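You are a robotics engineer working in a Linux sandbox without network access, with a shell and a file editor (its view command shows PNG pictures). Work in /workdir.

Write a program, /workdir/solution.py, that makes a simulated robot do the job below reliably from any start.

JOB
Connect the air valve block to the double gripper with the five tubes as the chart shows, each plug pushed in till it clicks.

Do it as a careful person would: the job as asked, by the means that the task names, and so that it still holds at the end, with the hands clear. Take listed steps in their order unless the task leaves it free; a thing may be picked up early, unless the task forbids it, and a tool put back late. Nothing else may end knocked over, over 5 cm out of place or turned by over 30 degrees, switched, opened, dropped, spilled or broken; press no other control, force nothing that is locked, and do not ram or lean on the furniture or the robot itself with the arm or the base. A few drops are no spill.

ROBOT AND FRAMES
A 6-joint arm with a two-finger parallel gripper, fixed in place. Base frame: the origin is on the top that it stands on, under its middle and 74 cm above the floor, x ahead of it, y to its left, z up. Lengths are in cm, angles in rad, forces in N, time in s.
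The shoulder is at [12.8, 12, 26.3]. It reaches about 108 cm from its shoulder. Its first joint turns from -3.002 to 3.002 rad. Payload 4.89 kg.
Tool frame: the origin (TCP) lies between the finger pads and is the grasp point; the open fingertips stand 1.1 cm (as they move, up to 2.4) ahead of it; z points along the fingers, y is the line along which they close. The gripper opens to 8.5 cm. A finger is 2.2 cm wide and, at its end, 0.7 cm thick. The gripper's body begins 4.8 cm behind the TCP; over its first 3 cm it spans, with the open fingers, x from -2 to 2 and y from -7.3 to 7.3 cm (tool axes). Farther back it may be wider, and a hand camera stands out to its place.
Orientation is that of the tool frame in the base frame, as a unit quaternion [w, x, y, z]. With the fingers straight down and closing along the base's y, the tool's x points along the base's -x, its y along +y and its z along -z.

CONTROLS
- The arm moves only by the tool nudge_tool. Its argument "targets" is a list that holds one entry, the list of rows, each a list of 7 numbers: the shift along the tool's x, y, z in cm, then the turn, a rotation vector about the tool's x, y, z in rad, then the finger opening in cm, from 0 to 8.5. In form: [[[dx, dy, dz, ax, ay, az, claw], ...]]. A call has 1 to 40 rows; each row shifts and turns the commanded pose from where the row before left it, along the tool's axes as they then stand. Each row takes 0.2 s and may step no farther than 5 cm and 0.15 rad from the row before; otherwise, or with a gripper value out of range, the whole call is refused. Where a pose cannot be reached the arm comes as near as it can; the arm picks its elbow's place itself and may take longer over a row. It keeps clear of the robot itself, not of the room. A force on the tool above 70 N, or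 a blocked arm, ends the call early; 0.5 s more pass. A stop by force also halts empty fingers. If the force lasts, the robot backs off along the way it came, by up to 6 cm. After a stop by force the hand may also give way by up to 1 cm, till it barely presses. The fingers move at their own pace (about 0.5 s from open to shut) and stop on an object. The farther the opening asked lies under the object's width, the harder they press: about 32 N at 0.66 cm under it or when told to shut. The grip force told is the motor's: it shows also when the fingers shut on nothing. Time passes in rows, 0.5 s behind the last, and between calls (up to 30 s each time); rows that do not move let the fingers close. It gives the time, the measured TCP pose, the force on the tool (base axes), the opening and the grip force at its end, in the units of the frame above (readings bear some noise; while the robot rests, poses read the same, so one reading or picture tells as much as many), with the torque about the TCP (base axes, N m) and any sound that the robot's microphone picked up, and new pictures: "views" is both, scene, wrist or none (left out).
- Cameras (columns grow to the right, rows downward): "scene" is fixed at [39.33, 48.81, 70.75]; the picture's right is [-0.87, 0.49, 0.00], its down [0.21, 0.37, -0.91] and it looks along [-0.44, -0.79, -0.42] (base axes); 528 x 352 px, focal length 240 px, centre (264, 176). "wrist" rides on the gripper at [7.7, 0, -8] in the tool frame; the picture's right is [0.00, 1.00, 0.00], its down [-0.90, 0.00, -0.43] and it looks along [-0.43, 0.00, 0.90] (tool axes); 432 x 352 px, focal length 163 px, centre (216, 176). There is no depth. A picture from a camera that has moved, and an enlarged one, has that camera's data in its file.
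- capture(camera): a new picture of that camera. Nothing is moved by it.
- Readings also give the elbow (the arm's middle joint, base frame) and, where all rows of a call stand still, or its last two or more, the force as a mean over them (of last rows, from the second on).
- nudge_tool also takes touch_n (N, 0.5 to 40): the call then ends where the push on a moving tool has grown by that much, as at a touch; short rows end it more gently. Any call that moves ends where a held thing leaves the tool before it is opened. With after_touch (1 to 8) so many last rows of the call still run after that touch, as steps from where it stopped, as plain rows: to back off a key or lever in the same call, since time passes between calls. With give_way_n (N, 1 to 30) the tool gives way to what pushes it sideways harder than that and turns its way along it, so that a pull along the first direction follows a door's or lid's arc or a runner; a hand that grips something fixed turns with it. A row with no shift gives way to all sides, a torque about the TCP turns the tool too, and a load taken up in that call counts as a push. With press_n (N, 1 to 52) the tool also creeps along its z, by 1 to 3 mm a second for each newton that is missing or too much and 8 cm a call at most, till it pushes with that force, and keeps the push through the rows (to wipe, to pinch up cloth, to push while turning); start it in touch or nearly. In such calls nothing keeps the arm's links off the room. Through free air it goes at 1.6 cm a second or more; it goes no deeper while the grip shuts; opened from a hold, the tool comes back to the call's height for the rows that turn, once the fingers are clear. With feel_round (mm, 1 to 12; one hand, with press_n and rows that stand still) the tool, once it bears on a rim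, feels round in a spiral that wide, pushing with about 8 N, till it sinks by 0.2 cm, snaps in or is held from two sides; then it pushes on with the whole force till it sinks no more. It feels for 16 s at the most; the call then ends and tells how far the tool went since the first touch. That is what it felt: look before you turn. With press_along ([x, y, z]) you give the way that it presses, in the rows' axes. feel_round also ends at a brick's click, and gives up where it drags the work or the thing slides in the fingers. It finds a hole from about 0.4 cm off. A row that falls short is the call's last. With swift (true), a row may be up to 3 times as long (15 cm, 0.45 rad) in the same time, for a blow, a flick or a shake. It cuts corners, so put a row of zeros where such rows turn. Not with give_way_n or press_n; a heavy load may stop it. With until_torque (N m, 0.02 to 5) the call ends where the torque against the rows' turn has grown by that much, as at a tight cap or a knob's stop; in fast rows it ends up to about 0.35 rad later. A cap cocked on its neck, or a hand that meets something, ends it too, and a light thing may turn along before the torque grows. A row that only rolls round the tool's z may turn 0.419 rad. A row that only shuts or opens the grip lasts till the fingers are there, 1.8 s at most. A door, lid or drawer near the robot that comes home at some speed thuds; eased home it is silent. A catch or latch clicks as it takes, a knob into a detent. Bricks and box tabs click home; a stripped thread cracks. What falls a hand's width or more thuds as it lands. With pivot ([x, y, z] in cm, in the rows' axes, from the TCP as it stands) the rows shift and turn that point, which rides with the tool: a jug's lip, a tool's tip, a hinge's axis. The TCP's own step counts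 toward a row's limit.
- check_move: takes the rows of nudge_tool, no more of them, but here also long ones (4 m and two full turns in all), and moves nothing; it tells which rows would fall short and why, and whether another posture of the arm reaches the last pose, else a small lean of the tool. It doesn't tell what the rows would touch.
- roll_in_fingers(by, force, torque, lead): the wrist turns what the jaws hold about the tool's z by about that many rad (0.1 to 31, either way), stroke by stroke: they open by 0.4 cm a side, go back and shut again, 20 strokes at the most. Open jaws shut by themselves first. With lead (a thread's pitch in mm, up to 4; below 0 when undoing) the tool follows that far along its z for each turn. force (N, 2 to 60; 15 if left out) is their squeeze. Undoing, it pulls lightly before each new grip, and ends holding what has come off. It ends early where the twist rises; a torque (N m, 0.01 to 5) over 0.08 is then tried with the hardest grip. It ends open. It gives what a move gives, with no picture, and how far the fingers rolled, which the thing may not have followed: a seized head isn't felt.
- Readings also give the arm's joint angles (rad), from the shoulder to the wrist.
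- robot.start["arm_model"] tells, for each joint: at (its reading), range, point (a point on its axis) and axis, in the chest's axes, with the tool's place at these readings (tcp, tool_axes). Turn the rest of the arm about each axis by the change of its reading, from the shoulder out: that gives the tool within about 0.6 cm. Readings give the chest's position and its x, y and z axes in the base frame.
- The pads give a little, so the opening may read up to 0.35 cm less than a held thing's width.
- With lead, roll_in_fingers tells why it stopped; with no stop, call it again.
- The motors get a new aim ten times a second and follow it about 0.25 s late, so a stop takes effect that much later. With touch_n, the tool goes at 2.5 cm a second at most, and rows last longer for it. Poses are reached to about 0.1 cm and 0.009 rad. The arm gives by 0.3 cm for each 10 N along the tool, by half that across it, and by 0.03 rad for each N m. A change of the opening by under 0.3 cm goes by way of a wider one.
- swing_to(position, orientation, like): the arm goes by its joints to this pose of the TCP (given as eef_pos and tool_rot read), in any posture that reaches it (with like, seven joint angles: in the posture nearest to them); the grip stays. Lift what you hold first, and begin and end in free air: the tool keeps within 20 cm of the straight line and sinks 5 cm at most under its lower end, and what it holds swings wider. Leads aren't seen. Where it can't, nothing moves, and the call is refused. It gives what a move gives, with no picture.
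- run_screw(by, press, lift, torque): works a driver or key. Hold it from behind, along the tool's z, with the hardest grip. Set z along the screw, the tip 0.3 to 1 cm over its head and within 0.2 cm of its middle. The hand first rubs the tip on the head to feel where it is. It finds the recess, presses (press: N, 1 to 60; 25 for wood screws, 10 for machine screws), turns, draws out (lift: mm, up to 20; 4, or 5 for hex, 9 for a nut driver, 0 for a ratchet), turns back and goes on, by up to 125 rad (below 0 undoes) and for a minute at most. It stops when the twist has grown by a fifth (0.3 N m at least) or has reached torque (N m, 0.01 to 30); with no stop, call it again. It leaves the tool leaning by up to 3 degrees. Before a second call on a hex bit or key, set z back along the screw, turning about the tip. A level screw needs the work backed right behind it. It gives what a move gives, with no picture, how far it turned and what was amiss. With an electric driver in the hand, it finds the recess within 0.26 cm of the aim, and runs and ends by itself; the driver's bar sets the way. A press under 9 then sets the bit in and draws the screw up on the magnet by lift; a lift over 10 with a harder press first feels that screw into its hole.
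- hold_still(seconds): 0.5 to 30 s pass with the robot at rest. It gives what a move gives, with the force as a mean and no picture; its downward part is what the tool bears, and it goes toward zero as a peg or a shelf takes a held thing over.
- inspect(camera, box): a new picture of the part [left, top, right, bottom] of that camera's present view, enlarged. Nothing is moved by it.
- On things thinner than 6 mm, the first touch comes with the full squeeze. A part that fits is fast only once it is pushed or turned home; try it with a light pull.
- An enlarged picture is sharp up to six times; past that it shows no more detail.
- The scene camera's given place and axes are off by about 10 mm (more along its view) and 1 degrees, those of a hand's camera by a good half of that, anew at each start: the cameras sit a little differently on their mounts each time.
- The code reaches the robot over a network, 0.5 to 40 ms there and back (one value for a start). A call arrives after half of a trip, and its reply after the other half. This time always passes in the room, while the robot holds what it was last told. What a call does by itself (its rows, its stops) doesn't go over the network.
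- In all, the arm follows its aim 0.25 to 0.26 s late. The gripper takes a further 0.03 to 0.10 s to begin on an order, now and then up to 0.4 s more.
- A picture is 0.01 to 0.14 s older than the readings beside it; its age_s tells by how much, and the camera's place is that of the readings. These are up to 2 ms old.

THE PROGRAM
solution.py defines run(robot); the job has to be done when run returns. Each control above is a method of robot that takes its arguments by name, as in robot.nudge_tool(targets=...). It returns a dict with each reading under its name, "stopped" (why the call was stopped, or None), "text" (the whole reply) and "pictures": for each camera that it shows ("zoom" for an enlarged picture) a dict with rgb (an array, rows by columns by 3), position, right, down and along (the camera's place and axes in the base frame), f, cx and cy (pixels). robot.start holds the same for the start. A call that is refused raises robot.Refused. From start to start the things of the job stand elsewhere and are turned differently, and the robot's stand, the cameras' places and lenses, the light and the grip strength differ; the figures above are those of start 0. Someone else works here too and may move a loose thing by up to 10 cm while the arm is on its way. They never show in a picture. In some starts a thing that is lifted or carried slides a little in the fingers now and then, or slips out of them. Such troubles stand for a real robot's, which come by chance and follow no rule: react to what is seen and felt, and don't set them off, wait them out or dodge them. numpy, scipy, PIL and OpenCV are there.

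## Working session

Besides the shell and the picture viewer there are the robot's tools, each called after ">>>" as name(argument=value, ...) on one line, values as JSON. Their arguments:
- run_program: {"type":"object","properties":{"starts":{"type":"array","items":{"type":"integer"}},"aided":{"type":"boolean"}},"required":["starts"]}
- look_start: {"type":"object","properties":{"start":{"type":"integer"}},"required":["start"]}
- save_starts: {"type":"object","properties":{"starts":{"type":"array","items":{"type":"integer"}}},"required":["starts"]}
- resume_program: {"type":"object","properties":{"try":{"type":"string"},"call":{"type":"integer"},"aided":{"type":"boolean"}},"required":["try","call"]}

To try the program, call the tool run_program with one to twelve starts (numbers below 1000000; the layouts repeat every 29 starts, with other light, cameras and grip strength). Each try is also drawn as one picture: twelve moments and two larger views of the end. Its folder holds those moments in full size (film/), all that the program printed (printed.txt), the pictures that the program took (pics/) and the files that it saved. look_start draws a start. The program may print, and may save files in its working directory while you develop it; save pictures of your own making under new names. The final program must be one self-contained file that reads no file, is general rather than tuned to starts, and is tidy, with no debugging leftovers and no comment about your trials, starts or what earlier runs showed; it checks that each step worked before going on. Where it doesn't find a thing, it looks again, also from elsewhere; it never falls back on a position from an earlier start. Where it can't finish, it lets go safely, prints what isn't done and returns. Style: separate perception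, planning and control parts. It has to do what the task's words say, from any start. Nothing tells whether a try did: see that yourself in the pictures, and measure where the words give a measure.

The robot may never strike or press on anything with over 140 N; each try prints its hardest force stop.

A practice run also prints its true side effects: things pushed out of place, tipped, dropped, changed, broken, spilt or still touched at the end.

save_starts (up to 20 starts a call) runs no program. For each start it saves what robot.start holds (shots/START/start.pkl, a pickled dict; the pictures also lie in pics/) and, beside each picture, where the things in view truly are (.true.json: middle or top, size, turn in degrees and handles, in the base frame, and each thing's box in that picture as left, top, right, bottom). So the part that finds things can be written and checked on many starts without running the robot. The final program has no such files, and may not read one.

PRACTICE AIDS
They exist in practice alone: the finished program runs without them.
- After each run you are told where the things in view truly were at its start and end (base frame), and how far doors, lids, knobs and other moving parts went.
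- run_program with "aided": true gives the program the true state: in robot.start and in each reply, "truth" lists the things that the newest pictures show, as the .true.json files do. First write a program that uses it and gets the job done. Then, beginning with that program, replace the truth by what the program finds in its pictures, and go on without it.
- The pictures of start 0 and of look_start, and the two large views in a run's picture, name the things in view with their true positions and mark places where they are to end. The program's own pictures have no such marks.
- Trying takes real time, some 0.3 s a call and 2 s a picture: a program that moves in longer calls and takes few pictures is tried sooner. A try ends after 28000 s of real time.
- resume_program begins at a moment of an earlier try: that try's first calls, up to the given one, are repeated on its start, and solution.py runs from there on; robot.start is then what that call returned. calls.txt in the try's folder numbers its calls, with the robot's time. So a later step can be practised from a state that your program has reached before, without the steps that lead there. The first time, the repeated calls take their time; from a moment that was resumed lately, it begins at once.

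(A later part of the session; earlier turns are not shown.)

View /workdir/dev/o.png

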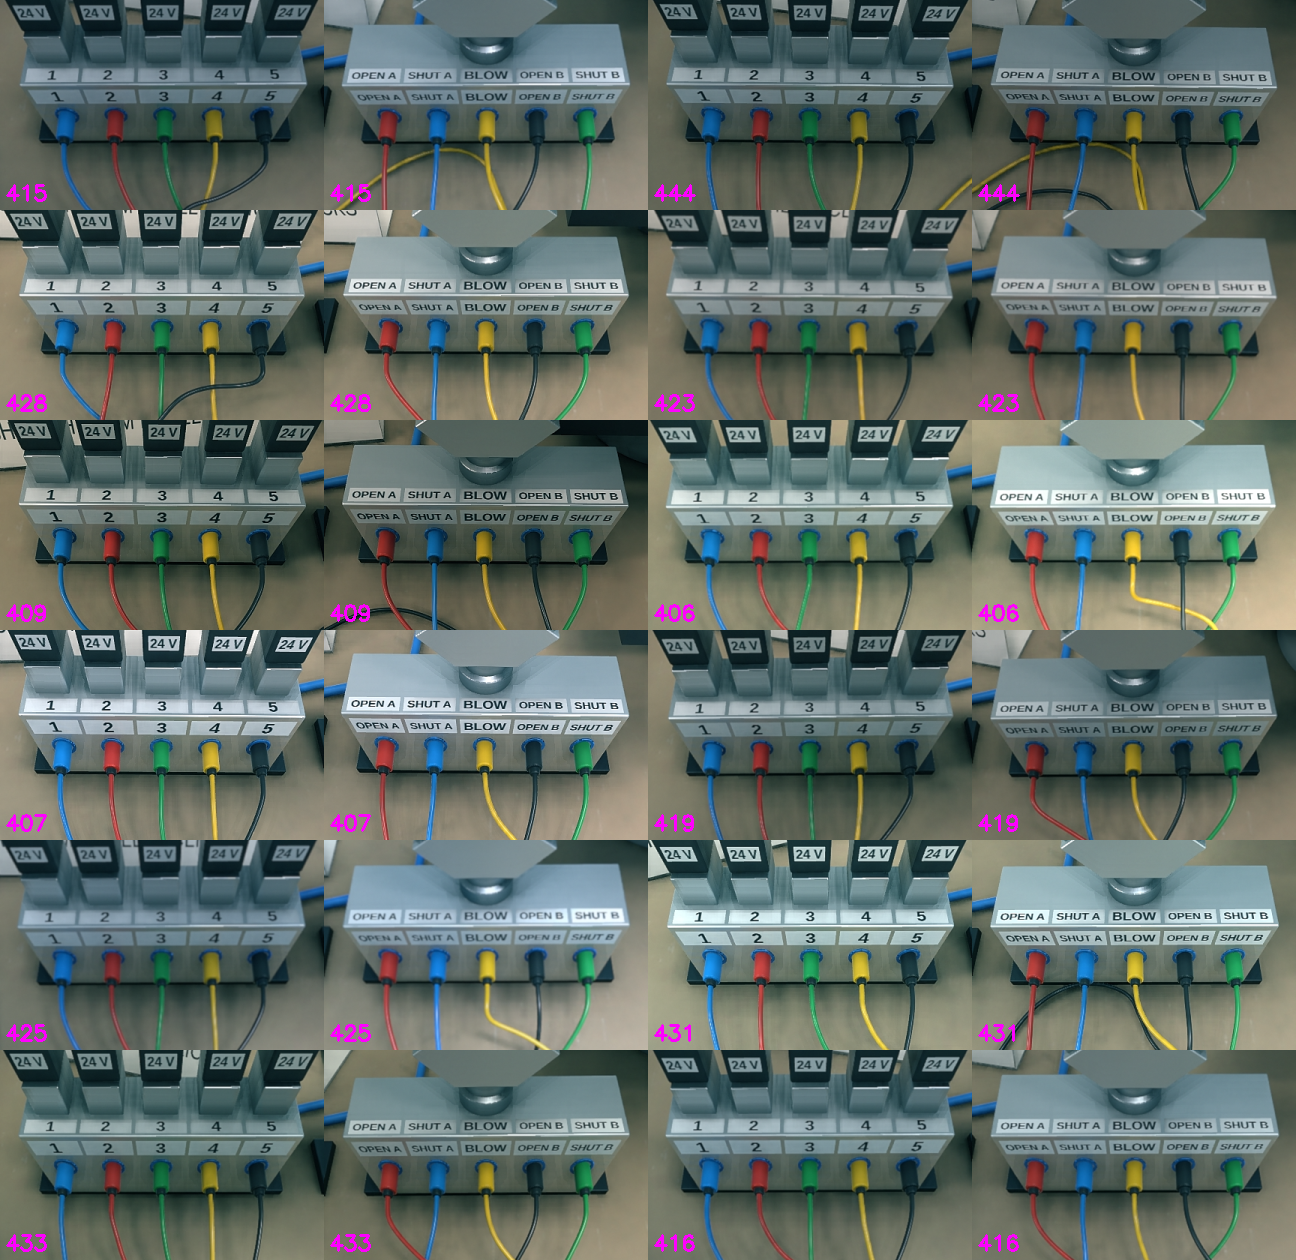

